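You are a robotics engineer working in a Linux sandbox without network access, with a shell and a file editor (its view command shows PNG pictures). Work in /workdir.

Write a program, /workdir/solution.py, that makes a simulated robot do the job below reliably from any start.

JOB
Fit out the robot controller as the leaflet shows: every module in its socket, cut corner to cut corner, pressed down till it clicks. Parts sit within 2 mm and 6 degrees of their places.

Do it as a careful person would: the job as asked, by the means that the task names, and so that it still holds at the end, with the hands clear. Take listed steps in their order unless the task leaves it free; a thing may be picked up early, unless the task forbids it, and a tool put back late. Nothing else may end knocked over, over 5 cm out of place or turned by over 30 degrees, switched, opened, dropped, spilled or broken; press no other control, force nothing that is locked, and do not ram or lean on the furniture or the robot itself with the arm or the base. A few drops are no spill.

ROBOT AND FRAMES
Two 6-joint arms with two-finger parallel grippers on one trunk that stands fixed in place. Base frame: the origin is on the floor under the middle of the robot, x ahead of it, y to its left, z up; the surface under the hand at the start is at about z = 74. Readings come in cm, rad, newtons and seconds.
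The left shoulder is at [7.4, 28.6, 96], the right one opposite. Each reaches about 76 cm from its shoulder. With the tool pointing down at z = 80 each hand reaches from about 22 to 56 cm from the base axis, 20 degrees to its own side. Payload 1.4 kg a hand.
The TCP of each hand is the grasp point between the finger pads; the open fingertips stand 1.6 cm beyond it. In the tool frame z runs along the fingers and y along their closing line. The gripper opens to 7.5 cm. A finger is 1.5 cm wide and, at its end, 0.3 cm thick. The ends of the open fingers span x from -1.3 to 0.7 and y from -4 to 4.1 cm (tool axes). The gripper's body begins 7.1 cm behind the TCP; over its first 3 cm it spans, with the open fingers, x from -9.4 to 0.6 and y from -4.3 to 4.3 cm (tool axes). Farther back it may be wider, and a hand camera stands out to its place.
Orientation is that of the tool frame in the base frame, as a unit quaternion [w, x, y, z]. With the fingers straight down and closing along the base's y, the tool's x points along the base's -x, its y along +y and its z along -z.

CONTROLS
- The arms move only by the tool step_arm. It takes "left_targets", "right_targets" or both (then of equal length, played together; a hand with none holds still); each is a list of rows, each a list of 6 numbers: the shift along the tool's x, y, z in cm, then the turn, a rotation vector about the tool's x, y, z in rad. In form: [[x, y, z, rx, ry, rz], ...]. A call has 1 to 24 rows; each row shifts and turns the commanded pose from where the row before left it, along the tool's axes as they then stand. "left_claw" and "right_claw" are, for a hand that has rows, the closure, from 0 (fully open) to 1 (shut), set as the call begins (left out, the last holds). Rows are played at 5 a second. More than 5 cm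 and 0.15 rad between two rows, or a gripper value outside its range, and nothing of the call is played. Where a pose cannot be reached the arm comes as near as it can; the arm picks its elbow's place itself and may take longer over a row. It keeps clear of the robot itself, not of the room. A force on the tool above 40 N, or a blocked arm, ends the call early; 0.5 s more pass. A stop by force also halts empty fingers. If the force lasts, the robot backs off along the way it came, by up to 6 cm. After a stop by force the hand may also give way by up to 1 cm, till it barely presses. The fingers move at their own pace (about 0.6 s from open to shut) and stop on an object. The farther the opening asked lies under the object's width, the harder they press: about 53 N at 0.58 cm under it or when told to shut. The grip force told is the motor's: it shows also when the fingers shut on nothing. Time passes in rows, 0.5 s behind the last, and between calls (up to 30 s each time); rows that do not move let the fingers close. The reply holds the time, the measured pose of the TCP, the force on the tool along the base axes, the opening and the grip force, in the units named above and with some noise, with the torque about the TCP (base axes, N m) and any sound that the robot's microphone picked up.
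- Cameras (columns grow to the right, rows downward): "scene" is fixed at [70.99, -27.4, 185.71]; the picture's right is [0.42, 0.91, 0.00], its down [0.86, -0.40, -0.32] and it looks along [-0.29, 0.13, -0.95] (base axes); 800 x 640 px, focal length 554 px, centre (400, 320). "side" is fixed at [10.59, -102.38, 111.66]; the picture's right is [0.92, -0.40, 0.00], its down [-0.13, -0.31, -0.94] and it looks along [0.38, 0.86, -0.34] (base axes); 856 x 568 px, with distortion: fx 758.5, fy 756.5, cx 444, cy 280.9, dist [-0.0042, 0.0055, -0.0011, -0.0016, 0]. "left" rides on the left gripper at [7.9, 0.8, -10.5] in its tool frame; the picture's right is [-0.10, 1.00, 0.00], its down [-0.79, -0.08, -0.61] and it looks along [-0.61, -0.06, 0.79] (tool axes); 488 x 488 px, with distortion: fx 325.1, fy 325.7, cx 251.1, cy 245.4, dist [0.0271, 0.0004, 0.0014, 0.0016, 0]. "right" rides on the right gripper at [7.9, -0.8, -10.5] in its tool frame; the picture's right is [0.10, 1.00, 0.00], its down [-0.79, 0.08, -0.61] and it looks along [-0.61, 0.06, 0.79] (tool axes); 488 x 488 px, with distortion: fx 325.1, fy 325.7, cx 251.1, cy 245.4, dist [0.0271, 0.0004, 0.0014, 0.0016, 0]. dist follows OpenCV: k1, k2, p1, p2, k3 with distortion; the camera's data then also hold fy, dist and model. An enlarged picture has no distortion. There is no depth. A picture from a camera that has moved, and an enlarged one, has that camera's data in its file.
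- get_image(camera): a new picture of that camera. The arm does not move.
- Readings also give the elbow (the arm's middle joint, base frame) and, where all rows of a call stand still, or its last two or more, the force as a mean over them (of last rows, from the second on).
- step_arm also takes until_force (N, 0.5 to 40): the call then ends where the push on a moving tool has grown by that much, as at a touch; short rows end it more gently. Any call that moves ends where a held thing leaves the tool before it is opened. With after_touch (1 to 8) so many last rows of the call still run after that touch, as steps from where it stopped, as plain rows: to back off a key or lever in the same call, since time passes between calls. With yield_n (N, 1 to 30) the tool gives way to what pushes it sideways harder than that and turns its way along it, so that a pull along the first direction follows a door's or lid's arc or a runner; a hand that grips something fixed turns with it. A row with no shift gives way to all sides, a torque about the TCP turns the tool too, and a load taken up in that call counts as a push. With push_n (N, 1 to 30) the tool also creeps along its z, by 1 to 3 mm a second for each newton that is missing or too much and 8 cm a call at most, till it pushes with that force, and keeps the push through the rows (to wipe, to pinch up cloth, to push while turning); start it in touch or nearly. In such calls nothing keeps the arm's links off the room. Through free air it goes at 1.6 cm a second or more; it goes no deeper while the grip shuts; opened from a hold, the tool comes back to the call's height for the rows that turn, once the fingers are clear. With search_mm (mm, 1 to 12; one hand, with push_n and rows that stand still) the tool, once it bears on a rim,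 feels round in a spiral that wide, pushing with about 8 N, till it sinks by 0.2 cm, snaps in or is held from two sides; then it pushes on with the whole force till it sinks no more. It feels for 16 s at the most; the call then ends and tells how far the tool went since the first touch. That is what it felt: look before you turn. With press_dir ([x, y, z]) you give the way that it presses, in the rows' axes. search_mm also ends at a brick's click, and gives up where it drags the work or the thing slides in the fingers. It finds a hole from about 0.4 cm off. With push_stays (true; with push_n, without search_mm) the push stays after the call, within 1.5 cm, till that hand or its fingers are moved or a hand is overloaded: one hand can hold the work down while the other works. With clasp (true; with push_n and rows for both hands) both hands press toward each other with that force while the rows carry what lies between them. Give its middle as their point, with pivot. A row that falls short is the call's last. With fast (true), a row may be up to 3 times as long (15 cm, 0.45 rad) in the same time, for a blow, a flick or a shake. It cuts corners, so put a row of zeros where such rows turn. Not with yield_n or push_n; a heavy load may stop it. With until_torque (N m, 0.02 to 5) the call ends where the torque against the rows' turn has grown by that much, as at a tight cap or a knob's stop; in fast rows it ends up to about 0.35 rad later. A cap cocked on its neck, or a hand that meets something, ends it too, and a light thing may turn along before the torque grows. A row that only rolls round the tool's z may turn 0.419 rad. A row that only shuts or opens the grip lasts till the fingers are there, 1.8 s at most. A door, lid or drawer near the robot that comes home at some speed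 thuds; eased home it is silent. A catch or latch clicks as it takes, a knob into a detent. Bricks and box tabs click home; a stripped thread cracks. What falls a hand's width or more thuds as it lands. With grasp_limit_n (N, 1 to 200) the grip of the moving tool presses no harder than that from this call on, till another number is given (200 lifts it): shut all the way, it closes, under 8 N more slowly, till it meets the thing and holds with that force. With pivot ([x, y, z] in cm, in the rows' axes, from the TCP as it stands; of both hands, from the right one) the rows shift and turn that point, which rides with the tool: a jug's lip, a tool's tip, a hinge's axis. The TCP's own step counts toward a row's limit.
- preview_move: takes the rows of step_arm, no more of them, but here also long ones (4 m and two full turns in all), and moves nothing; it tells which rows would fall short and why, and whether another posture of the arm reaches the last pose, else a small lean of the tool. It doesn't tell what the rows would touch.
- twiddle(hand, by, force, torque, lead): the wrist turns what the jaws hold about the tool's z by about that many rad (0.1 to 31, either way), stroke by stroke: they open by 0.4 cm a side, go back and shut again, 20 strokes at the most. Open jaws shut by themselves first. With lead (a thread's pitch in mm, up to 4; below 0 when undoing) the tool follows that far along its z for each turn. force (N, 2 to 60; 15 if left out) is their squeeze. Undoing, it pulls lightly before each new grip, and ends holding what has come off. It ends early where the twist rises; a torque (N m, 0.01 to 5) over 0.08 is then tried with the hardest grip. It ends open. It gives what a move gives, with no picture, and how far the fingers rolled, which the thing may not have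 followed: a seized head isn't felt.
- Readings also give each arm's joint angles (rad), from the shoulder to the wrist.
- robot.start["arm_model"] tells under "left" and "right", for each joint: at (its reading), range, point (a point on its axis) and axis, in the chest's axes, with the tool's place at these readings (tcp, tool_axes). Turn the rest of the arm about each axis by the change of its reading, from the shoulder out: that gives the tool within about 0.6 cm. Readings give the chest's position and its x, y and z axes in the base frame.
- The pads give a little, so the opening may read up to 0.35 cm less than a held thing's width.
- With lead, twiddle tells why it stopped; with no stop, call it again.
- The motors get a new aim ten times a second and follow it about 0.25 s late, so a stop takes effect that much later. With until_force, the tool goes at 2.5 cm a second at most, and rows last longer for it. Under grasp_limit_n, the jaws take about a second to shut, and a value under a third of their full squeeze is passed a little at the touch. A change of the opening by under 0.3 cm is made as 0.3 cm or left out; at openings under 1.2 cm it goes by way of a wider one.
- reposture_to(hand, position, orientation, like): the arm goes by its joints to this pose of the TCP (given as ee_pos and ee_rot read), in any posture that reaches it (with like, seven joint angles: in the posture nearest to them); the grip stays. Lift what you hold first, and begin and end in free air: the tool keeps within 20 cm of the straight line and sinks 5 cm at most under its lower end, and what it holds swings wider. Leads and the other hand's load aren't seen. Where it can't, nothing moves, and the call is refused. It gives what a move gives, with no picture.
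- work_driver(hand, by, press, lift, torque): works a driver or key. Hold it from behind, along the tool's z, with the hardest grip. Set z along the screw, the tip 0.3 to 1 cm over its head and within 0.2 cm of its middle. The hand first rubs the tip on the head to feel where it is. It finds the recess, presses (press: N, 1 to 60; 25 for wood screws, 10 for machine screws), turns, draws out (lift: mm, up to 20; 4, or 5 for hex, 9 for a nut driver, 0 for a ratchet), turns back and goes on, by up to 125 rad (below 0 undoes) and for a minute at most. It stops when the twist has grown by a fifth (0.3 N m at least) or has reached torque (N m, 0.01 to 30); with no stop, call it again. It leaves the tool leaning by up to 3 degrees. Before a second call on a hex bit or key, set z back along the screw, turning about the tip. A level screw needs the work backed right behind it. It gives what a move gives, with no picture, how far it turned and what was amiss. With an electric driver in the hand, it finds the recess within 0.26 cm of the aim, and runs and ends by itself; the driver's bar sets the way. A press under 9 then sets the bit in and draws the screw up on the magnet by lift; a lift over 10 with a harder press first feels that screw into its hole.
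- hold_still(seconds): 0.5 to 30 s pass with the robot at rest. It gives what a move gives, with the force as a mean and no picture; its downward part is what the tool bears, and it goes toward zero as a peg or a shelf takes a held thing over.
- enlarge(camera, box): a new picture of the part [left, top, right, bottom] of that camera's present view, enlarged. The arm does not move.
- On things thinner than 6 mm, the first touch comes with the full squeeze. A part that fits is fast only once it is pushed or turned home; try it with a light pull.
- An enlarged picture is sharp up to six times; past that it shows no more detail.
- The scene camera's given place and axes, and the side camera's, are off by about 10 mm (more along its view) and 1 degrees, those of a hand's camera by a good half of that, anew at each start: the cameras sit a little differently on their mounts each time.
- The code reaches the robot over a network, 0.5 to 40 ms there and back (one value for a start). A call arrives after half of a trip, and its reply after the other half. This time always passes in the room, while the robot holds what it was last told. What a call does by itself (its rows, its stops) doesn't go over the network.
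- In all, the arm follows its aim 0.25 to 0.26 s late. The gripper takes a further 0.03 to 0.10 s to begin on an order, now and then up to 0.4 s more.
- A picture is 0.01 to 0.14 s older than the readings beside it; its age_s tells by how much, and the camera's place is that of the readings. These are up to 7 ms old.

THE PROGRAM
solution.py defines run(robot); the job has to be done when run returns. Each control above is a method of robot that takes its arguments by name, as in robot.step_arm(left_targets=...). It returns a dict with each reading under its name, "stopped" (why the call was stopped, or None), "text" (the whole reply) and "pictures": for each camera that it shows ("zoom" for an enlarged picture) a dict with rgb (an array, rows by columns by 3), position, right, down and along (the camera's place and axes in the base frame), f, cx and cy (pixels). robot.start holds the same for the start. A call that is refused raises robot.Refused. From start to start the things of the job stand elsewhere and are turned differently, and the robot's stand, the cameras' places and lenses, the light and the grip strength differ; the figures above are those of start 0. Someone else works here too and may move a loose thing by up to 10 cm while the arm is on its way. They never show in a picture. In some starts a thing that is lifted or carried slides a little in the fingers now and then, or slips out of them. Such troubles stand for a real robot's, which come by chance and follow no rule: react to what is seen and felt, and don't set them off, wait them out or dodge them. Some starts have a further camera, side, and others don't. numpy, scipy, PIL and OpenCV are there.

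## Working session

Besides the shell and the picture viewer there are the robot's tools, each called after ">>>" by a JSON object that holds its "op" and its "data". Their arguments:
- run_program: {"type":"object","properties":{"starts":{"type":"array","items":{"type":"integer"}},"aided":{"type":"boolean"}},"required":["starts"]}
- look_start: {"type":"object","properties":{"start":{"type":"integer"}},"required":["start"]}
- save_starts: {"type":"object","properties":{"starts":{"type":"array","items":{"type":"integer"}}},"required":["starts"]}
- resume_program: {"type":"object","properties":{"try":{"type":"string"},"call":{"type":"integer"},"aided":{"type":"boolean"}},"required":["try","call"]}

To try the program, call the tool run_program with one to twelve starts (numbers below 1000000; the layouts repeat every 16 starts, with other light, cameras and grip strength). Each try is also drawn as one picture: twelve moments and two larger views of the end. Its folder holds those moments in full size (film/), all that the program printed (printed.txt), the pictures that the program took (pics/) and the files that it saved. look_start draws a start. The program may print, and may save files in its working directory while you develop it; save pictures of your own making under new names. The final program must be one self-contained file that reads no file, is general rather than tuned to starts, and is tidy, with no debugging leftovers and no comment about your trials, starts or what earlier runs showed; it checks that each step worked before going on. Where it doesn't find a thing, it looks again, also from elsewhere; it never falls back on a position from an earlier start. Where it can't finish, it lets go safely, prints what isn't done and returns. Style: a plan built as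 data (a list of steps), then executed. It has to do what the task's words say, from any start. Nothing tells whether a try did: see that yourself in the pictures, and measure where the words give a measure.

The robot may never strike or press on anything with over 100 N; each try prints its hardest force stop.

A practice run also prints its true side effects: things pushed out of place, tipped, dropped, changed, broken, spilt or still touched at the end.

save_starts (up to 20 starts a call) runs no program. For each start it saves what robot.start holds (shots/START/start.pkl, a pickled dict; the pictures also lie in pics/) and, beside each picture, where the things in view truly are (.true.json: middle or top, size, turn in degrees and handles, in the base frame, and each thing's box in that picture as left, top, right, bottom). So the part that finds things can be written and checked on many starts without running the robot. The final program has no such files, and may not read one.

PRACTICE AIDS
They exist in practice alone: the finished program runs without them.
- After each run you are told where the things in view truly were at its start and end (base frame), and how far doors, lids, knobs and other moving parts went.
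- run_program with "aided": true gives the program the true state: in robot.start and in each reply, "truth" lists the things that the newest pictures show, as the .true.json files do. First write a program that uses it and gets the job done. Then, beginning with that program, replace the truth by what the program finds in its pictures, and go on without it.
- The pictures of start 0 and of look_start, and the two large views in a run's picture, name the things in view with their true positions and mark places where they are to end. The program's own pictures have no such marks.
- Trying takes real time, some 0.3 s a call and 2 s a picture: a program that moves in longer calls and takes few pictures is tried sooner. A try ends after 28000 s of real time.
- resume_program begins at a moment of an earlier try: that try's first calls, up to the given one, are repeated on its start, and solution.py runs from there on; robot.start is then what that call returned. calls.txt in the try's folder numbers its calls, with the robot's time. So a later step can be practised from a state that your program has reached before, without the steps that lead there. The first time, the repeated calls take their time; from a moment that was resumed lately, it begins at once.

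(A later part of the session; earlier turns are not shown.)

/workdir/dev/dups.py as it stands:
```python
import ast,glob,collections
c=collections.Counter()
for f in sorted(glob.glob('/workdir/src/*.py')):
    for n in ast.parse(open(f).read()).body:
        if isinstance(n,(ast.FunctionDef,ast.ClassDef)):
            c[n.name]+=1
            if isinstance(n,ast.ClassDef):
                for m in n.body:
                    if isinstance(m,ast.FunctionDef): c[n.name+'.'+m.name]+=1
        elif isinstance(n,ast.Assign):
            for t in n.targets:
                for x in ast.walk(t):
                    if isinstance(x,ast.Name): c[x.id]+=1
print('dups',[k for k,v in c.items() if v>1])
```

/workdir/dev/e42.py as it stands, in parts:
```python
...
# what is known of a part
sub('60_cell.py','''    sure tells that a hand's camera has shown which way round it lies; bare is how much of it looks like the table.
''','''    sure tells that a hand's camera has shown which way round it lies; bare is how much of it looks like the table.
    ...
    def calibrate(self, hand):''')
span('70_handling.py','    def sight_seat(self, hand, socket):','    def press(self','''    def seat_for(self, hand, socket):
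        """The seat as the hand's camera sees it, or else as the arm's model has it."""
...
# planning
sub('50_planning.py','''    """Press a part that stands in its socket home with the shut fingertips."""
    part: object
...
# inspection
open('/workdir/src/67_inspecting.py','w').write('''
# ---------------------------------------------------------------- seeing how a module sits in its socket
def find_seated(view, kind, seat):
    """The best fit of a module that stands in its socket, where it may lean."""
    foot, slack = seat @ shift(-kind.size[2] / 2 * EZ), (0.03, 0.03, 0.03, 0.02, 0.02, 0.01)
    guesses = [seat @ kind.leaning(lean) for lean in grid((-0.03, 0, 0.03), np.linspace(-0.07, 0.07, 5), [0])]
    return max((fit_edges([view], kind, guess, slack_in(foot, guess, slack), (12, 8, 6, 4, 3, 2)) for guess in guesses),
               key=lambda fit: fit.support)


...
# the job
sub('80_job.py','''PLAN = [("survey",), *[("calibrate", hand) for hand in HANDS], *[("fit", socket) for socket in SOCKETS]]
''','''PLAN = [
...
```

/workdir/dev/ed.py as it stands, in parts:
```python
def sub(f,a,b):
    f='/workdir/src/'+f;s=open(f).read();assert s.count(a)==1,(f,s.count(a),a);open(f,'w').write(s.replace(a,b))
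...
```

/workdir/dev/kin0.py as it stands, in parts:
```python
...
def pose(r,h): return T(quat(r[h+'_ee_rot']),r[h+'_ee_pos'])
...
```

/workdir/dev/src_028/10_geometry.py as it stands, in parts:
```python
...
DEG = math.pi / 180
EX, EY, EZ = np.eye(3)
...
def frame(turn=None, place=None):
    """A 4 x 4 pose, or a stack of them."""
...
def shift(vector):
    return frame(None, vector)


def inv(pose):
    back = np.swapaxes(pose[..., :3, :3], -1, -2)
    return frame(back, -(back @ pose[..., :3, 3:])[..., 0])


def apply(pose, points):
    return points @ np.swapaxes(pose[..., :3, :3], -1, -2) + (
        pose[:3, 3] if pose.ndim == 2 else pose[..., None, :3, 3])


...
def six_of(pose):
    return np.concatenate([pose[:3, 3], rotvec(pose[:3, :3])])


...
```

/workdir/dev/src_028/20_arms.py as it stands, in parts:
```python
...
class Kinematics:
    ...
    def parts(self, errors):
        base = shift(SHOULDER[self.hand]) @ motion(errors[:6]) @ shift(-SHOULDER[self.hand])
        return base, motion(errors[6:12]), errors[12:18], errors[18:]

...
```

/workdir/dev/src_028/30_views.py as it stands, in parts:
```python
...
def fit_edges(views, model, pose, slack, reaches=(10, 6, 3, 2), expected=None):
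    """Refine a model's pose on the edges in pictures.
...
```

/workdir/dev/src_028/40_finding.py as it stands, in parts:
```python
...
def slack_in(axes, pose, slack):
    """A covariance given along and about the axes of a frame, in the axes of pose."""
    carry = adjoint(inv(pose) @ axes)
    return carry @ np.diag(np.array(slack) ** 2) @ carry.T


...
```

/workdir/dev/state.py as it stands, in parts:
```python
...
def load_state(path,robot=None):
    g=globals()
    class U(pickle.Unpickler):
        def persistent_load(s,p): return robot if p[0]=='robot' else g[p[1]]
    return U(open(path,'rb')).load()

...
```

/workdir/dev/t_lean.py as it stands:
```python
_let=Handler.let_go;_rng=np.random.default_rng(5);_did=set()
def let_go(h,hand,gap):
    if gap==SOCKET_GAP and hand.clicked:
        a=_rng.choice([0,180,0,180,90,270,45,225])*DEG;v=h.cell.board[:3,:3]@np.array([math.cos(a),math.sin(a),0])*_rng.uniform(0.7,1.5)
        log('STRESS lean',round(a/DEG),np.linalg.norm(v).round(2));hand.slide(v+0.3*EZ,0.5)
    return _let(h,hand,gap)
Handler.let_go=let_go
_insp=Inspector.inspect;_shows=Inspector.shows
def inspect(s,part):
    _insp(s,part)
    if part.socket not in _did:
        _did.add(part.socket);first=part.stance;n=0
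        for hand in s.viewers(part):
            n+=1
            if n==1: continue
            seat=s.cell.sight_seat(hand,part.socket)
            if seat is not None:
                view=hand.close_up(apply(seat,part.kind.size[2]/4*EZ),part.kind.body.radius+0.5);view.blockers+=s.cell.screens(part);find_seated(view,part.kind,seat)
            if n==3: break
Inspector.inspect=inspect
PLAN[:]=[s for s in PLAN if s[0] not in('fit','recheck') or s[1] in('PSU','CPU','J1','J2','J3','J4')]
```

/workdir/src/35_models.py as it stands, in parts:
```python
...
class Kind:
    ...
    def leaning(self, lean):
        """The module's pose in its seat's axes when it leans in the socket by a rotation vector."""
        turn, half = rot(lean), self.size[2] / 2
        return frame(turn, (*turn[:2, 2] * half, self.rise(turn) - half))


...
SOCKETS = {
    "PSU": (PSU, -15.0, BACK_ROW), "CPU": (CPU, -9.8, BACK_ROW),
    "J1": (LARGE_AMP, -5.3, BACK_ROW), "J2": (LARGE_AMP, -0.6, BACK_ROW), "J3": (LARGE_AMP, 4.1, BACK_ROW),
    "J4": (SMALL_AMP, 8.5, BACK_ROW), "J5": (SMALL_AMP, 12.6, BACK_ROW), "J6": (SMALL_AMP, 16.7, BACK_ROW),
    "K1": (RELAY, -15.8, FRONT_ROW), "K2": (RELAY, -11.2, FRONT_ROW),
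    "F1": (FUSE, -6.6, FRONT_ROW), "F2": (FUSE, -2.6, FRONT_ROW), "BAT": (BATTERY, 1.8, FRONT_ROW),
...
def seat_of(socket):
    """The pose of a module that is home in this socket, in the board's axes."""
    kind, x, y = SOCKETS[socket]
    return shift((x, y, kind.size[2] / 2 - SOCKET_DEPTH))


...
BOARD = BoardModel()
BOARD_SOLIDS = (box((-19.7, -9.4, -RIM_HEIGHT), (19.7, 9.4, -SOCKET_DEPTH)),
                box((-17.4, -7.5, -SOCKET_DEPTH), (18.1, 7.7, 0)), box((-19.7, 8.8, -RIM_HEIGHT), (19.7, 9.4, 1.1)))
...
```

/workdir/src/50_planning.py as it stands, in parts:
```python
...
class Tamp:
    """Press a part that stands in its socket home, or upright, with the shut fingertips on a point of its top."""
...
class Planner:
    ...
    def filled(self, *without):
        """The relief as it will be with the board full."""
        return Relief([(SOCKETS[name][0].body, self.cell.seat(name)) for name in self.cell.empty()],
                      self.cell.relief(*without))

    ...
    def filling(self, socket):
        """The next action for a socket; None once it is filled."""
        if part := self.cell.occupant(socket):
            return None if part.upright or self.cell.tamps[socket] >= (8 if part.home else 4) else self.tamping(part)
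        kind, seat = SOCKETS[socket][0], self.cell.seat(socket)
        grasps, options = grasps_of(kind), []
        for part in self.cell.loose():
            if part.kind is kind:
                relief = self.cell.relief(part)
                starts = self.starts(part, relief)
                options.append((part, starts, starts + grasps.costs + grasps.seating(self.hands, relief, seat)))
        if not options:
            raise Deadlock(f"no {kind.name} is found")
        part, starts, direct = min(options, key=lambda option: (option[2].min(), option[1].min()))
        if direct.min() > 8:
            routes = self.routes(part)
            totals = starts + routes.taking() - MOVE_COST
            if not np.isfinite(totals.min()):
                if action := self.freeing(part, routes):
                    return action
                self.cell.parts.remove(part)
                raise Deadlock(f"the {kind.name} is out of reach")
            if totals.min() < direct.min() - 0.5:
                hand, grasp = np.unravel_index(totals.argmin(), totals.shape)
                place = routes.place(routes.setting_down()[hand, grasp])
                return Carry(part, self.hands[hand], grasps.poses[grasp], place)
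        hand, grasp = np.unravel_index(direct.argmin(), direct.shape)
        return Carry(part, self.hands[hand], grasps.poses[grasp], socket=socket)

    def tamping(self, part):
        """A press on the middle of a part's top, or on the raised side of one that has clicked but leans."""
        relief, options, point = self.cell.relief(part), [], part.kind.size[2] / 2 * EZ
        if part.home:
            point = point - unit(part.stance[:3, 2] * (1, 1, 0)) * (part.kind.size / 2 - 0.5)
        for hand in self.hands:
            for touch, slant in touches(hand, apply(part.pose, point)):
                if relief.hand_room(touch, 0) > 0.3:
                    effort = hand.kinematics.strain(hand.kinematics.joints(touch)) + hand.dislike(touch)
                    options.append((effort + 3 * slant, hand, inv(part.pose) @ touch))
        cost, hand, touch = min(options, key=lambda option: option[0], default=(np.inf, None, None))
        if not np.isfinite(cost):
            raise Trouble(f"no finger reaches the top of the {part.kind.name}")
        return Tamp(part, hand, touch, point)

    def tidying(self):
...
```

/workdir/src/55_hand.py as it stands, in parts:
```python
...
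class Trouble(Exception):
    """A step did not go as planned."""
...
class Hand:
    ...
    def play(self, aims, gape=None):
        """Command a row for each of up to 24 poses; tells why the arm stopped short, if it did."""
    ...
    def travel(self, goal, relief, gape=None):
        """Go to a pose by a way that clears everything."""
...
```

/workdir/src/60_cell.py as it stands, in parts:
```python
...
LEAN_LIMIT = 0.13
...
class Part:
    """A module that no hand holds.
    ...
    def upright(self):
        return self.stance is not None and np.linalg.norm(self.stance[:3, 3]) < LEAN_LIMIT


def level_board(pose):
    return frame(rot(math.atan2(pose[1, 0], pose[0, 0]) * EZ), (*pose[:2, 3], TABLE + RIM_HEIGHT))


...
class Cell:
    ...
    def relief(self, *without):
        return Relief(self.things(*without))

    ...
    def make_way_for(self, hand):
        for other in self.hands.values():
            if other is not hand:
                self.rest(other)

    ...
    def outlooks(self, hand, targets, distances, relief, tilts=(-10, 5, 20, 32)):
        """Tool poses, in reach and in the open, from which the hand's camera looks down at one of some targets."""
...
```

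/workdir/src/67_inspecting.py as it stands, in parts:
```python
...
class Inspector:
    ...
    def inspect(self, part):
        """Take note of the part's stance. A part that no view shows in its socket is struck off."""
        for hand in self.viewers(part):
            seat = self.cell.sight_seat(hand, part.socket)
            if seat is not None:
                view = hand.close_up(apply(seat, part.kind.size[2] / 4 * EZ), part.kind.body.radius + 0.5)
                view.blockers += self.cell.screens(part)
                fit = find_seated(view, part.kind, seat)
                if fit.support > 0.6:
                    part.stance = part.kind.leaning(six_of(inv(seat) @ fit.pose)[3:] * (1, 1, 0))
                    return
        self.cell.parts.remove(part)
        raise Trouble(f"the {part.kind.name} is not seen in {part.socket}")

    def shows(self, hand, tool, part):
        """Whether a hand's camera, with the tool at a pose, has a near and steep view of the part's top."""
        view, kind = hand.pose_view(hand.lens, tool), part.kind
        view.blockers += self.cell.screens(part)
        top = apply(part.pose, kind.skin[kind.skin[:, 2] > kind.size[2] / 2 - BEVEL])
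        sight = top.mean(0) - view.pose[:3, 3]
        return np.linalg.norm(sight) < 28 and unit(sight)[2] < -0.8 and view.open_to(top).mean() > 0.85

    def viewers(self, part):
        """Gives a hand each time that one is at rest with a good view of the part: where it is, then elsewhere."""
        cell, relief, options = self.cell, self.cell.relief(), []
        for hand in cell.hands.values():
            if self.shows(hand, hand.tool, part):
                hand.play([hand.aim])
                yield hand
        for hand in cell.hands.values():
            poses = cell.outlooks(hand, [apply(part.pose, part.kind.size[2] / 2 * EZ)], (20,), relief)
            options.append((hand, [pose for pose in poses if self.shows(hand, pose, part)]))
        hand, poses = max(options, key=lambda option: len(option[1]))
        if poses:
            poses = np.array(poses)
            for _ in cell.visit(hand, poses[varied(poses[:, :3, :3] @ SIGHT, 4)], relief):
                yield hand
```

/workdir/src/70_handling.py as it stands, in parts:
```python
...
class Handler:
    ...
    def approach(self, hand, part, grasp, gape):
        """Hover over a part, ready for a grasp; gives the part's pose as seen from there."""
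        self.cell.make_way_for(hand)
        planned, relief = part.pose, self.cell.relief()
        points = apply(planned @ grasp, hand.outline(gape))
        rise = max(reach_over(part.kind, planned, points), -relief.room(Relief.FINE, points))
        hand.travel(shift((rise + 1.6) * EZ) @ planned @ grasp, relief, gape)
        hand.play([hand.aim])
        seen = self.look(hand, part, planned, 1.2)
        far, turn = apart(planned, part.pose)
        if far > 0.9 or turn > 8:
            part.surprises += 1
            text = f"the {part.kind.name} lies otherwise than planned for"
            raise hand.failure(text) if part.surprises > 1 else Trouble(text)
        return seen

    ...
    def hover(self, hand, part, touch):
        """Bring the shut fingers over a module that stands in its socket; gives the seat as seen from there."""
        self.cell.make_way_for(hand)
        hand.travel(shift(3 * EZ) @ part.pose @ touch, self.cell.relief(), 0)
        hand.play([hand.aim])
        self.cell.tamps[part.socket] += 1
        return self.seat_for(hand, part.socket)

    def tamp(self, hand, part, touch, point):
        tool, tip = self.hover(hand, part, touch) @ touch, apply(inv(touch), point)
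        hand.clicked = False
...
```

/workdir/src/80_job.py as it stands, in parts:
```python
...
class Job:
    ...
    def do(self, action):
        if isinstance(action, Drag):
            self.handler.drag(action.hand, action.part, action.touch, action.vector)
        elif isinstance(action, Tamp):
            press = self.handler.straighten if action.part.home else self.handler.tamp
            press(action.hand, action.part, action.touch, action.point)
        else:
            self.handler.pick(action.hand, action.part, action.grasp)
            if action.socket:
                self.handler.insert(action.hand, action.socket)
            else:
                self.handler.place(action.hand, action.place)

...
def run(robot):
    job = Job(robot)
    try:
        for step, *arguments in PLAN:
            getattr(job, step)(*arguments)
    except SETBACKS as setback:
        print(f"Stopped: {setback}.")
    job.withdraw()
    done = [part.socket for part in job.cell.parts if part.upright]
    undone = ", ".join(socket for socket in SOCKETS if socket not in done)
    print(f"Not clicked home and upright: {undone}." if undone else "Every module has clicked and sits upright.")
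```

View /workdir/v/a.png

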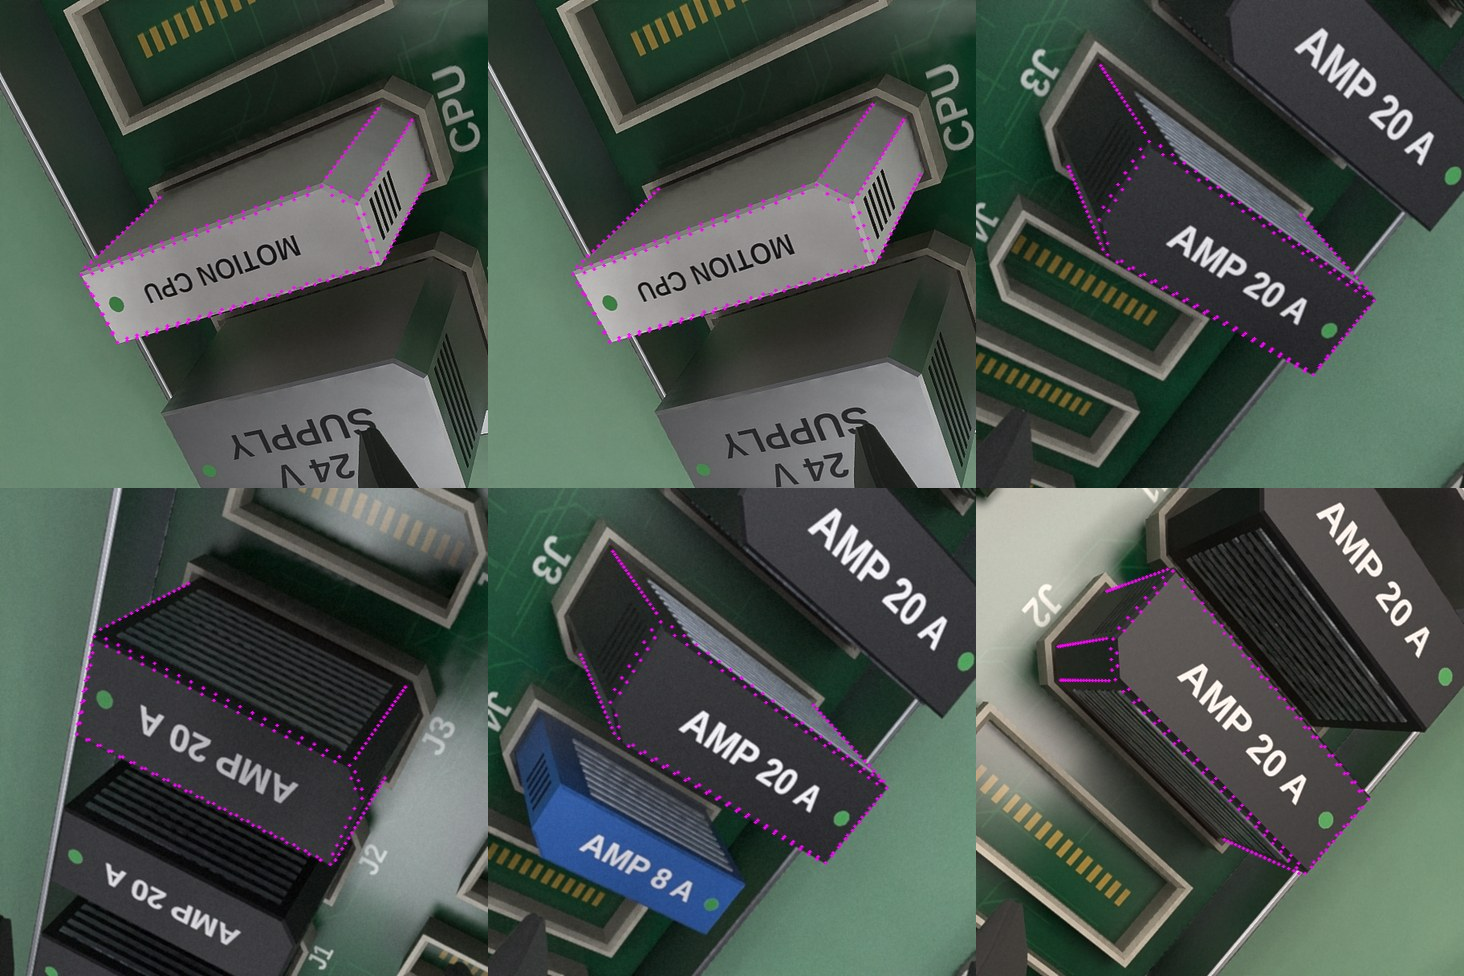

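```bash
cd /workdir/dev && grep -n "def find_board" -A22 ../src/40_finding.py; grep -n "def slack_in" -A8 ../src/*.py; cat > v3.py <<'E'
exec(open('/workdir/dev/lib.py').read())
from multiprocessing import Pool
def one(f):
    view,kind,seat,socket,t=load_state(f);out=[]
    base=list(view.blockers);view.blockers=[b for b in base if b[0] not in BOARD_SOLIDS]+[(kind.body,seat,0.25)]
    board=seat@inv(seat_of(socket))
    b=fit_edges([view],BOARD,board,slack_in(seat_of(socket),np.eye(4),[0.1]*3+[0.002]*3),(6,4,3,2))
    view.blockers=base
    for s in (seat,b.pose@seat_of(socket)):
        fit=find_seated(view,kind,s)
        d=six_of(inv(s)@fit.pose);out.append((fit.support,d[3]/DEG,d[4]/DEG,np.linalg.norm(kind.leaning(d[3:]*(1,1,0))[:3,3])))
    return f,socket,np.array(out),t and (t['centre'],t['tilt']),apply(inv(seat),view.pose[:3,3]),b.support,b.count,six_of(inv(seat)@b.pose@seat_of(socket))[:3]
fs=sorted(glob.glob('/workdir/runs/030_*/cases/*seated.pkl'))
with Pool(2) as p: res=p.map(one,fs)
np.set_printoptions(precision=2)
import collections
G=collections.defaultdict(list)
for r in res: G[(r[0][23:26],r[1],str(r[3]))].append(r)
dev=[]
for k,rs in G.items():
    a=np.array([r[2] for r in rs])
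    if len(rs)>1:
        d=a[:,:,1:3]-a[:,:,1:3].mean(0);dev+=list(d)
        if np.abs(d).max()>0.25:
            for f,s,o,t,e,bs,bc,off in rs: print(f[23:26],f[-15:-11],s,o[0],o[1],t,e.round(0),round(bs,2),bc,off)
            print()
dev=np.array(dev);print('rms',np.sqrt((dev**2).mean(0)),'max',np.abs(dev).max(0));print('support',np.mean([r[2][:,0] for r in res],0),np.min([r[2][:,0] for r in res],0),'board',np.percentile([r[5] for r in res],[0,10,50]),np.percentile([r[6] for r in res],[0,10,50]))
E
time python v3.py
```

```text
253:def find_board(views, guesses, reach, slack):
254-    """The best fit of the board near any of several poses."""
255-    places = slide_search(views[0], BOARD, guesses, reach, keep=2)[:6]
256-    fits = [fit_edges(views, BOARD, pose, slack, (8, 8, 6, 4, 3, 2, 2)) for _, pose in places]
257-    return max(fits, key=lambda fit: fit.support, default=Fit(guesses[0]))
258-
259-
260-def find_leaflet(view, table, board):
261-    paper = cv2.blur(likeness(view, table, "paper"), (5, 5))
262-    marks = LEAFLET.all_marks[::3]
263-    spots = grid(board[0, 3] + np.arange(8.0, 40), board[1, 3] + np.arange(-36.0, 37), [TABLE])[:, None]
264-    best = (0.0, None)
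265-    for yaw in np.arange(-45, 46, 3):
266-        turn = rot(yaw * DEG * EZ)
267-        inner, outer = (view.project(spots + (marks.points + way * marks.sides) @ turn.T) for way in (0.9, -0.9))
268-        score = ((view.colours(inner, paper) - view.colours(outer, paper))[..., 0] * view.inside(inner)).mean(1)
269-        if score.max() > best[0]:
270-            best = (score.max(), frame(turn, spots[score.argmax(), 0]))
271-    if best[0] < 0.2:
272-        return None
273-    return fit_edges([view], LEAFLET, best[1], (1, 1, 0.01, 0.001, 0.001, 0.05), (8, 6, 4, 3)).pose
274-
275-
../src/40_finding.py:42:def slack_in(axes, pose, slack):
../src/40_finding.py-43-    """A covariance given along and about the axes of a frame, in the axes of pose."""
../src/40_finding.py-44-    carry = adjoint(inv(pose) @ axes)
../src/40_finding.py-45-    return carry @ np.diag(np.array(slack) ** 2) @ carry.T
../src/40_finding.py-46-
../src/40_finding.py-47-
../src/40_finding.py-48-def level_slack(pose, across, up, tilt, turn):
../src/40_finding.py-49-    return slack_in(shift(pose[:3, 3]), pose, (across, across, up, tilt, tilt, turn))
../src/40_finding.py-50-
132 0181 PSU [ 0.86  1.93 -0.25  0.17] [ 0.86  1.93 -0.25  0.17] ([54.0, 20.0, 78.5], 2) [-8. -2. 21.] 0.0 0 [0. 0. 0.]
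132 0187 PSU [ 0.88  1.84 -0.12  0.15] [ 0.88  1.84 -0.12  0.15] ([54.0, 20.0, 78.5], 2) [-8. -2. 22.] 0.0 0 [ 0. -0.  0.]
132 0193 PSU [0.85 1.87 0.24 0.16] [0.85 1.87 0.24 0.16] ([54.0, 20.0, 78.5], 2) [ 7. -4. 21.] 0.0 0 [-0.  0. -0.]

135 0663 J2 [0.92 0.15 0.39 0.03] [0.92 0.15 0.39 0.03] ([54.1, -4.4, 78.7], 0) [ 1. -1. 19.] 0.0 0 [-0. -0. -0.]
135 0669 J2 [0.78 0.4  1.07 0.08] [0.78 0.4  1.07 0.08] ([54.1, -4.4, 78.7], 0) [ 5. -7. 22.] 0.0 0 [0. 0. 0.]
135 0675 J2 [0.86 0.07 0.79 0.05] [0.86 0.07 0.79 0.05] ([54.1, -4.4, 78.7], 0) [10. -3. 21.] 0.0 0 [ 0. -0.  0.]
135 0876 J2 [0.88 0.12 0.54 0.04] [0.88 0.12 0.54 0.04] ([54.1, -4.4, 78.7], 0) [ -2. -10.  21.] 0.0 0 [ 0. -0.  0.]

137 0186 PSU [ 0.84  1.58 -0.72  0.15] [ 0.84  1.58 -0.72  0.15] ([54.0, 20.0, 78.5], 2) [-7. -2. 22.] 0.0 0 [0. 0. 0.]
137 0192 PSU [ 0.85  1.58 -0.69  0.15] [ 0.85  1.58 -0.69  0.15] ([54.0, 20.0, 78.5], 2) [-7. -2. 22.] 0.0 0 [-0. -0. -0.]
137 0198 PSU [ 0.89  1.69 -0.23  0.15] [ 0.89  1.69 -0.23  0.15] ([54.0, 20.0, 78.5], 2) [ 6. -9. 20.] 0.0 0 [ 0. -0. -0.]

137 0214 PSU [0.87 0.79 0.5  0.08] [0.87 0.79 0.5  0.08] ([54.1, 20.0, 78.5], 1) [ 8. -3. 16.] 0.0 0 [ 0. -0.  0.]
137 0690 PSU [ 0.87  0.65 -0.01  0.05] [ 0.87  0.65 -0.01  0.05] ([54.1, 20.0, 78.5], 1) [-7. -2. 22.] 0.0 0 [ 0. -0.  0.]

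137 0675 J4 [ 0.75  0.07 -0.26  0.01] [ 0.75  0.07 -0.26  0.01] ([54.1, -3.5, 78.0], 1) [ 0. -1. 19.] 0.0 0 [0. 0. 0.]
137 0681 J4 [ 0.84  0.71 -0.53  0.06] [ 0.84  0.71 -0.53  0.06] ([54.1, -3.5, 78.0], 1) [ -2. -10.  20.] 0.0 0 [0. 0. 0.]
137 0715 J4 [ 0.88  0.21 -0.59  0.04] [ 0.88  0.21 -0.59  0.04] ([54.1, -3.5, 78.0], 1) [ -2. -10.  22.] 0.0 0 [-0. -0. -0.]

139 1180 J3 [ 0.9  -0.68 -0.01  0.06] [ 0.9  -0.68 -0.01  0.06] ([59.1, -4.1, 78.7], 1) [ 1. -0. 20.] 0.0 0 [-0.  0. -0.]
139 1186 J3 [ 0.75 -0.18 -0.41  0.03] [ 0.75 -0.18 -0.41  0.03] ([59.1, -4.1, 78.7], 1) [ -4. -10.  21.] 0.0 0 [ 0. -0.  0.]
139 1192 J3 [ 0.88 -0.74 -0.08  0.07] [ 0.88 -0.74 -0.08  0.07] ([59.1, -4.1, 78.7], 1) [ 9. -4. 21.] 0.0 0 [ 0.  0. -0.]
139 1453 J3 [ 0.78  0.19 -0.57  0.04] [ 0.78  0.19 -0.57  0.04] ([59.1, -4.1, 78.7], 1) [-3. -9. 20.] 0.0 0 [ 0. -0.  0.]

140 0310 CPU [ 0.91 -0.97  0.67  0.1 ] [ 0.91 -1.04  0.66  0.1 ] ([59.2, 14.7, 78.5], 1) [ 5. -9. 21.] 0.82 57 [-0.01 -0.01 -0.01]
140 0319 CPU [ 0.7  -0.09  0.77  0.05] [0.68 0.21 1.41 0.09] ([59.2, 14.7, 78.5], 1) [  5. -10.  21.] 0.55 59 [-0.    0.01  0.02]
140 1216 CPU [ 0.93 -0.92  0.66  0.09] [ 0.93 -0.92  0.66  0.09] ([59.2, 14.7, 78.5], 1) [ 1. -8. 21.] 0.0 0 [0. 0. 0.]

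141 0209 PSU [ 0.82 -0.75  0.21  0.07] [ 0.82 -0.75  0.21  0.07] ([54.1, 5.0, 78.4], 1) [-7.  4. 17.] 0.0 0 [ 0. -0. -0.]
141 0958 PSU [ 0.84 -0.05  0.66  0.04] [ 0.84 -0.05  0.66  0.04] ([54.1, 5.0, 78.4], 1) [  2. -10.  20.] 0.0 0 [0. 0. 0.]

rms [[0.15 0.13]
 [0.17 0.14]] max [[0.57 0.37]
 [0.79 0.5 ]]
support [0.86 0.86] [0.7  0.68] board [0. 0. 0.] [0. 0. 0.]
real	0m30.295s
user	0m55.089s
sys	0m0.288s
```

```bash
cd /workdir/dev && sed -i 's/if b\[0\] not in BOARD_SOLIDS\]/if not any(b[0].corners.shape==s.corners.shape and np.allclose(b[0].corners,s.corners) for s in BOARD_SOLIDS)]/' v3.py && time python v3.py
```

```text
132 0181 PSU [ 0.86  1.93 -0.25  0.17] [ 0.86  1.89 -0.23  0.16] ([54.0, 20.0, 78.5], 2) [-8. -2. 21.] 0.9 173 [ 0.01  0.   -0.02]
132 0187 PSU [ 0.88  1.84 -0.12  0.15] [ 0.87  1.83 -0.2   0.16] ([54.0, 20.0, 78.5], 2) [-8. -2. 22.] 0.9 173 [ 0.01  0.   -0.02]
132 0193 PSU [0.85 1.87 0.24 0.16] [0.86 1.91 0.27 0.16] ([54.0, 20.0, 78.5], 2) [ 7. -4. 21.] 0.71 58 [-0.01  0.01 -0.03]

132 0297 CPU [ 0.87 -0.66  0.77  0.08] [ 0.86 -0.69  0.43  0.07] ([54.1, 14.7, 78.5], 1) [-8. -1. 21.] 0.88 178 [ 0.02 -0.01 -0.04]
132 0303 CPU [ 0.85 -0.58  0.77  0.07] [ 0.84 -0.73  0.77  0.08] ([54.1, 14.7, 78.5], 1) [-8. -1. 22.] 0.87 172 [ 0.02  0.   -0.04]
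132 0924 CPU [ 0.88 -0.83  0.89  0.09] [ 0.88 -0.83  0.93  0.09] ([54.1, 14.7, 78.5], 1) [-13.  -2.  22.] 0.75 12 [-0.  0. -0.]

135 0663 J2 [0.92 0.15 0.39 0.03] [0.91 0.14 0.44 0.03] ([54.1, -4.4, 78.7], 0) [ 1. -1. 19.] 0.8 145 [-0.01 -0.   -0.01]
135 0669 J2 [0.78 0.4  1.07 0.08] [0.78 0.41 1.12 0.08] ([54.1, -4.4, 78.7], 0) [ 5. -7. 22.] 0.85 88 [-0.01 -0.    0.  ]
135 0675 J2 [0.86 0.07 0.79 0.05] [0.86 0.11 0.42 0.03] ([54.1, -4.4, 78.7], 0) [10. -3. 21.] 0.87 108 [ 0.    0.01 -0.01]
135 0876 J2 [0.88 0.12 0.54 0.04] [0.89 0.16 0.51 0.04] ([54.1, -4.4, 78.7], 0) [ -2. -10.  21.] 0.92 74 [0.   0.   0.01]

137 0186 PSU [ 0.84  1.58 -0.72  0.15] [ 0.84  1.59 -0.77  0.16] ([54.0, 20.0, 78.5], 2) [-7. -2. 22.] 0.89 168 [ 0.01  0.   -0.02]
137 0192 PSU [ 0.85  1.58 -0.69  0.15] [ 0.84  1.59 -0.79  0.16] ([54.0, 20.0, 78.5], 2) [-7. -2. 22.] 0.91 167 [ 0.02  0.01 -0.02]
137 0198 PSU [ 0.89  1.69 -0.23  0.15] [ 0.89  1.74 -0.18  0.15] ([54.0, 20.0, 78.5], 2) [ 6. -9. 20.] 0.8 60 [-0.01  0.    0.01]

137 0214 PSU [0.87 0.79 0.5  0.08] [0.87 0.82 0.5  0.08] ([54.1, 20.0, 78.5], 1) [ 8. -3. 16.] 0.85 60 [-0.    0.   -0.01]
137 0690 PSU [ 0.87  0.65 -0.01  0.05] [ 0.86  0.66 -0.09  0.06] ([54.1, 20.0, 78.5], 1) [-7. -2. 22.] 0.84 49 [ 0.02  0.01 -0.02]

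137 0675 J4 [ 0.75  0.07 -0.26  0.01] [ 0.75 -0.02 -0.05  0.  ] ([54.1, -3.5, 78.0], 1) [ 0. -1. 19.] 0.8 84 [-0.02 -0.01 -0.02]
137 0681 J4 [ 0.84  0.71 -0.53  0.06] [ 0.83  0.6  -0.58  0.06] ([54.1, -3.5, 78.0], 1) [ -2. -10.  20.] 0.87 123 [ 0.01  0.02 -0.04]
137 0715 J4 [ 0.88  0.21 -0.59  0.04] [ 0.88  0.79 -0.75  0.07] ([54.1, -3.5, 78.0], 1) [ -2. -10.  22.] 0.85 83 [ 0.01  0.01 -0.02]

139 1180 J3 [ 0.9  -0.68 -0.01  0.06] [ 0.89 -0.84  0.15  0.08] ([59.1, -4.1, 78.7], 1) [ 1. -0. 20.] 0.84 109 [-0.   -0.   -0.01]
139 1186 J3 [ 0.75 -0.18 -0.41  0.03] [ 0.75  0.4  -0.75  0.07] ([59.1, -4.1, 78.7], 1) [ -4. -10.  21.] 0.93 154 [ 0.   -0.02 -0.01]
139 1192 J3 [ 0.88 -0.74 -0.08  0.07] [ 0.88 -0.69  0.11  0.06] ([59.1, -4.1, 78.7], 1) [ 9. -4. 21.] 0.81 112 [-0.01  0.01 -0.05]
139 1453 J3 [ 0.78  0.19 -0.57  0.04] [ 0.77  0.16 -0.55  0.04] ([59.1, -4.1, 78.7], 1) [-3. -9. 20.] 0.91 102 [-0. -0. -0.]

140 0310 CPU [ 0.91 -0.97  0.67  0.1 ] [ 0.92 -1.08  0.69  0.1 ] ([59.2, 14.7, 78.5], 1) [ 5. -9. 21.] 0.83 68 [-0.01 -0.02 -0.03]
140 0319 CPU [ 0.7  -0.09  0.77  0.05] [0.7  0.02 1.1  0.06] ([59.2, 14.7, 78.5], 1) [  5. -10.  21.] 0.52 70 [-0.    0.    0.01]
140 1216 CPU [ 0.93 -0.92  0.66  0.09] [ 0.93 -0.93  0.66  0.09] ([59.2, 14.7, 78.5], 1) [ 1. -8. 21.] 0.81 49 [ 0.    0.   -0.01]

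141 0209 PSU [ 0.82 -0.75  0.21  0.07] [ 0.83 -0.81  0.1   0.07] ([54.1, 5.0, 78.4], 1) [-7.  4. 17.] 0.96 175 [ 0.01 -0.01 -0.01]
141 0958 PSU [ 0.84 -0.05  0.66  0.04] [0.84 0.04 0.69 0.05] ([54.1, 5.0, 78.4], 1) [  2. -10.  20.] 0.9 54 [-0.    0.01  0.01]

rms [[0.15 0.13]
 [0.18 0.17]] max [[0.57 0.37]
 [0.69 0.5 ]]
support [0.86 0.86] [0.7 0.7] board [0.52 0.78 0.87] [12.  53.6 95. ]
real	0m33.260s
user	1m1.404s
sys	0m0.240s
```

```bash
cd /workdir/dev && cat ed.py && cat > e43.py <<'E'
from ed import *
sub('67_inspecting.py','''        """Take note of the part's stance. A part that no view shows in its socket is struck off."""
        for hand''','''        """Take note of the part's stance. A part that several views fail to show in its socket is struck off."""
        sightings = []
        for hand''')
sub('67_inspecting.py','''                if fit.support > 0.6:
                    part.stance = part.kind.leaning(six_of(inv(seat) @ fit.pose)[3:] * (1, 1, 0))
                    return
        self.cell.parts.remove(part)
        raise Trouble(f"the {part.kind.name} is not seen in {part.socket}")
''','''                sightings.append((fit.support, six_of(inv(seat) @ fit.pose)[3:] * (1, 1, 0)))
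                if fit.support > 0.8:
                    break
        support, lean = max(sightings, key=lambda sighting: sighting[0], default=(0.0, None))
        if support > 0.45:
            part.stance = part.kind.leaning(lean)
        elif len(sightings) > 1:
            self.cell.parts.remove(part)
            raise Trouble(f"the {part.kind.name} is not seen in {part.socket}")
''')
sub('67_inspecting.py','/ 2 * EZ)], (20,), relief)','/ 2 * EZ)], (24,), relief)')
sub('60_cell.py','''        return self.stance is not None and np.linalg.norm(self.stance[:3, 3]) < LEAN_LIMIT
''','''        return self.stance is not None and np.linalg.norm(self.stance[:3, 3]) < LEAN_LIMIT

    @property
    def askew(self):
        return self.stance is not None and not self.upright
''')
sub('50_planning.py','''            return None if part.upright or self.cell.tamps[socket] >= (8 if part.home else 4) else self.tamping(part)
''','''            return self.tamping(part) if (part.askew or not part.home) and self.cell.tamps[socket] < 8 else None
''')
sub('50_planning.py','''        """A press on the middle of a part's top, or on the raised side of one that has clicked but leans."""
''','''        """A press on the middle of a part's top, or on its raised side if it is askew; None if no finger reaches."""
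''')
sub('50_planning.py','''        if part.home:
            point = point''','''        if part.askew:
            point = point''')
sub('50_planning.py','''        if not np.isfinite(cost):
            raise Trouble(f"no finger reaches the top of the {part.kind.name}")
        return Tamp(part, hand, touch, point)
''','''        return Tamp(part, hand, touch, point) if np.isfinite(cost) else None
''')
sub('50_planning.py','"""The next action for a socket; None once it is filled."""','"""The next action for a socket; None once it is filled and nothing more is to be done there."""')
sub('70_handling.py','''        self.cell.make_way_for(hand)
        hand.travel(shift(3 * EZ) @ part.pose @ touch, self.cell.relief(), 0)
        hand.play([hand.aim])
        self.cell.tamps[part.socket] += 1
''','''        self.cell.tamps[part.socket] += 1
        self.cell.make_way_for(hand)
        hand.travel(shift(3 * EZ) @ part.pose @ touch, self.cell.relief(), 0)
        hand.play([hand.aim])
''')
sub('80_job.py','self.handler.straighten if action.part.home else','self.handler.straighten if action.part.askew else')
sub('80_job.py','''f"Not clicked home and upright: {undone}."''','''f"Not clicked home and seen upright: {undone}."''')
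E
python e43.py && sed -n 1,25p ../src/10_geometry.py && cat > v4.py <<'E'
exec(open('/workdir/dev/lib.py').read())
for run in ('140','139','141','135','137'):
    f=sorted(glob.glob(f'/workdir/runs/030_start{run}/state/*.pkl'),key=lambda f:int(os.path.basename(f)[:-4]))[-1]
    j=load_state(f);c=j.cell;off=c.robot_place[:3,3]
    for x in (50.4,55.4):
      for y in (-10,0,10):
        c.board=frame(c.board[:3,:3],(x+off[0],y+off[1],c.board[2,3]));c.leaflet[:2,3]=(x+off[0]+15,y+off[1])
        c.parts=[Part(SOCKETS[s][0],c.seat(s),s,home=True) for s in SOCKETS];relief=c.relief();row=[]
        for part in c.parts:
            n=max(sum(j.inspector.shows(h,p,part) for p in c.outlooks(h,[apply(part.pose,part.kind.size[2]/2*EZ)],(24,),relief)) for h in c.hands.values())
            ok=0
            for lean in ((0.05,0,0),(-.05,0,0),(0,.05,0),(0,-.05,0)):
                part.stance=part.kind.leaning(np.array(lean));ok+=j.planner.tamping(part) is not None
            row.append(f'{n}/{ok}')
        print(run,x,y,*row,flush=True)
E
timeout 570 python v4.py
```

```text
def sub(f,a,b):
    f='/workdir/src/'+f;s=open(f).read();assert s.count(a)==1,(f,s.count(a),a);open(f,'w').write(s.replace(a,b))
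def span(f,a,b,new):
    f='/workdir/src/'+f;s=open(f).read();i=s.index(a);j=s.index(b,i+1) if b else len(s);open(f,'w').write(s[:i]+new+s[j:])
"""Fits out the robot controller: every module into its socket, in the leaflet's order, pressed till it clicks.

The scene camera finds the board and the modules. Each arm then learns its own errors from its camera's views of the
board. A module is set down and taken anew till a hand holds it so that it can be pressed home. Whatever is moved,
slips or falls is sought again. Lengths are in cm.
"""

import contextlib
import functools
import itertools
import math
from dataclasses import dataclass

import cv2
import numpy as np
from scipy.optimize import linear_sum_assignment
from scipy.spatial import ConvexHull
from scipy.spatial.transform import Rotation

# ---------------------------------------------------------------- geometry

DEG = math.pi / 180
EX, EY, EZ = np.eye(3)


140 50.4 -10 5/4 6/4 6/4 6/4 7/4 10/4 13/4 13/4 7/4 10/4 15/4 15/4 16/4 18/4 18/4 21/4
140 50.4 0 6/4 6/4 5/4 5/4 6/4 7/4 8/4 10/4 13/4 9/4 7/4 9/4 13/4 17/4 17/4 17/4
140 50.4 10 6/4 6/4 6/4 6/4 5/4 5/4 5/4 6/4 14/4 14/4 14/4 10/4 7/4 10/4 14/4 17/4
140 55.4 -10 2/4 3/4 5/4 5/4 6/4 6/4 6/4 6/4 6/4 6/4 9/4 13/4 14/4 16/4 17/4 17/4
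140 55.4 0 4/4 3/4 2/4 3/4 5/4 5/4 6/4 6/4 7/4 6/4 6/4 6/4 7/4 12/4 14/4 16/4
140 55.4 10 5/4 4/4 3/4 3/4 2/4 3/4 5/4 5/4 7/4 7/4 7/4 6/4 6/4 6/4 7/4 12/4
139 50.4 -10 6/4 5/4 6/4 6/4 6/4 8/4 8/4 8/4 15/4 10/4 12/4 13/4 17/4 17/4 17/4 17/4
139 50.4 0 6/4 6/4 6/4 6/4 6/4 6/4 6/4 7/4 17/4 17/4 12/4 11/4 10/4 15/4 17/4 17/4
139 50.4 10 7/4 8/4 6/4 6/4 6/4 5/4 6/4 6/4 17/4 17/4 15/4 14/4 14/4 12/4 11/4 15/4
139 55.4 -10 3/4 3/4 4/4 5/4 6/4 6/4 6/4 6/4 8/4 6/4 7/4 8/4 12/4 15/4 17/4 17/4
139 55.4 0 5/4 5/4 3/4 3/4 4/4 6/4 6/4 6/4 15/4 11/4 7/4 6/4 6/4 8/4 12/4 15/4
139 55.4 10 5/4 5/4 5/4 5/4 4/4 2/4 4/4 5/4 17/4 17/4 13/4 12/4 8/4 6/4 6/4 8/4
141 50.4 -10 6/4 6/4 5/4 6/4 6/4 6/4 6/4 6/4 14/4 10/4 10/4 13/4 14/4 16/4 17/4 17/4
141 50.4 0 6/4 6/4 6/4 6/4 5/4 6/4 6/4 6/4 17/4 17/4 16/4 11/4 8/4 12/4 15/4 17/4
141 50.4 10 8/4 7/4 6/4 6/4 6/4 5/4 5/4 6/4 17/4 17/4 16/4 15/4 16/4 13/4 8/4 12/4
141 55.4 -10 4/4 3/4 3/4 4/4 5/4 6/4 6/4 6/4 7/4 6/4 6/4 7/4 7/4 11/4 12/4 14/4
141 55.4 0 6/4 6/4 4/4 3/4 3/4 4/4 4/4 6/4 14/4 12/4 8/4 6/4 6/4 7/4 8/4 11/4
141 55.4 10 6/4 6/4 6/4 6/4 5/4 3/4 3/4 3/4 17/4 17/4 16/4 13/4 9/4 6/4 6/4 7/4
135 50.4 -10 6/4 5/4 6/4 6/4 6/4 6/4 7/4 7/4 13/4 8/4 10/4 13/4 15/4 17/4 17/4 17/4
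135 50.4 0 6/4 5/4 6/4 5/4 6/4 6/4 6/4 6/4 17/4 15/4 12/4 8/4 8/4 13/4 16/4 17/4
135 50.4 10 6/4 6/4 6/4 5/4 6/4 5/4 6/4 6/4 16/4 16/4 14/4 13/4 13/4 8/4 8/4 12/4
135 55.4 -10 4/4 3/4 4/4 5/4 5/4 6/4 6/4 6/4 7/4 6/4 6/4 7/4 8/4 12/4 14/4 15/4
135 55.4 0 6/4 3/4 4/4 3/4 4/4 5/4 5/4 6/4 11/4 7/4 6/4 6/4 6/4 7/4 10/4 12/4
135 55.4 10 5/4 5/4 6/4 3/4 4/4 2/4 4/4 5/4 15/4 15/4 12/4 9/4 8/4 6/4 6/4 7/4
137 50.4 -10 6/4 5/4 6/4 6/4 6/4 8/4 10/4 10/4 8/4 9/4 13/4 15/4 16/4 17/4 17/4 18/4
137 50.4 0 6/4 6/4 6/4 5/4 6/4 6/4 7/4 7/4 16/4 13/4 10/4 7/4 12/4 16/4 17/4 17/4
137 50.4 10 5/4 6/4 6/4 6/4 6/4 5/4 6/4 6/4 17/4 17/4 16/4 13/4 11/4 7/4 12/4 15/4
137 55.4 -10 3/4 3/4 5/4 5/4 6/4 6/4 6/4 6/4 6/4 6/4 7/4 10/4 13/4 15/4 17/4 17/4
137 55.4 0 5/4 4/4 3/4 3/4 5/4 5/4 6/4 6/4 8/4 7/4 6/4 6/4 7/4 10/4 13/4 15/4
137 55.4 10 5/4 6/4 4/4 4/4 3/4 3/4 5/4 5/4 12/4 11/4 9/4 8/4 6/4 6/4 7/4 10/4
```

```bash
cd /workdir/dev && cat > e44.py <<'E'
from ed import *
sub('10_geometry.py','''board. A module is set down and taken anew till a hand holds it so that it can be pressed home. Whatever is moved,
slips or falls is sought again. Lengths are in cm.''','''board. A module is set down and taken anew till a hand holds it so that it can be pressed home. Once it has clicked, a
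hand's camera measures its lean, and a fingertip sets it upright if need be. Whatever is moved, slips or falls is
sought again. Lengths are in cm.''')
E
python e44.py; head -7 t_lean.py | sed 's/uniform(0.7,1.5)/uniform(0.8,2.0)/; s/default_rng(5)/default_rng(os.getpid()+int(time.time()))/' > t_lean2.py; cat t_lean2.py; cd .. && python dev/dups.py && timeout 500 python dev/smoke2.py 3 | tail -12; python dev/build.py t_lean2.py; awk 'length>120' src/*.py
```

```text
_let=Handler.let_go;_rng=np.random.default_rng(os.getpid()+int(time.time()));_did=set()
def let_go(h,hand,gap):
    if gap==SOCKET_GAP and hand.clicked:
        a=_rng.choice([0,180,0,180,90,270,45,225])*DEG;v=h.cell.board[:3,:3]@np.array([math.cos(a),math.sin(a),0])*_rng.uniform(0.8,2.0)
        log('STRESS lean',round(a/DEG),np.linalg.norm(v).round(2));hand.slide(v+0.3*EZ,0.5)
    return _let(h,hand,gap)
Handler.let_go=let_go
dups []
[-0.8  0.   3.5] right
[-0.21 -0.    0.07] False
[0.8 0.  3.5] right
the large amplifier is not seen in J3
J6 [('right', array([ 50., -32.,  91.])), ('right', array([ 46., -24.,  90.])), ('right', array([ 53., -27.,  93.])), ('right', array([ 51., -29.,  93.]))] 0.10547184944152832
[ 0.   -0.17  0.17] False
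[0.  2.5 2.8] right
[0.17 0.   0.05] False
[-0.5  0.   2.8] right
[-0.17 -0.    0.05] False
[0.5 0.  2.8] right
the small amplifier is not seen in J6
```

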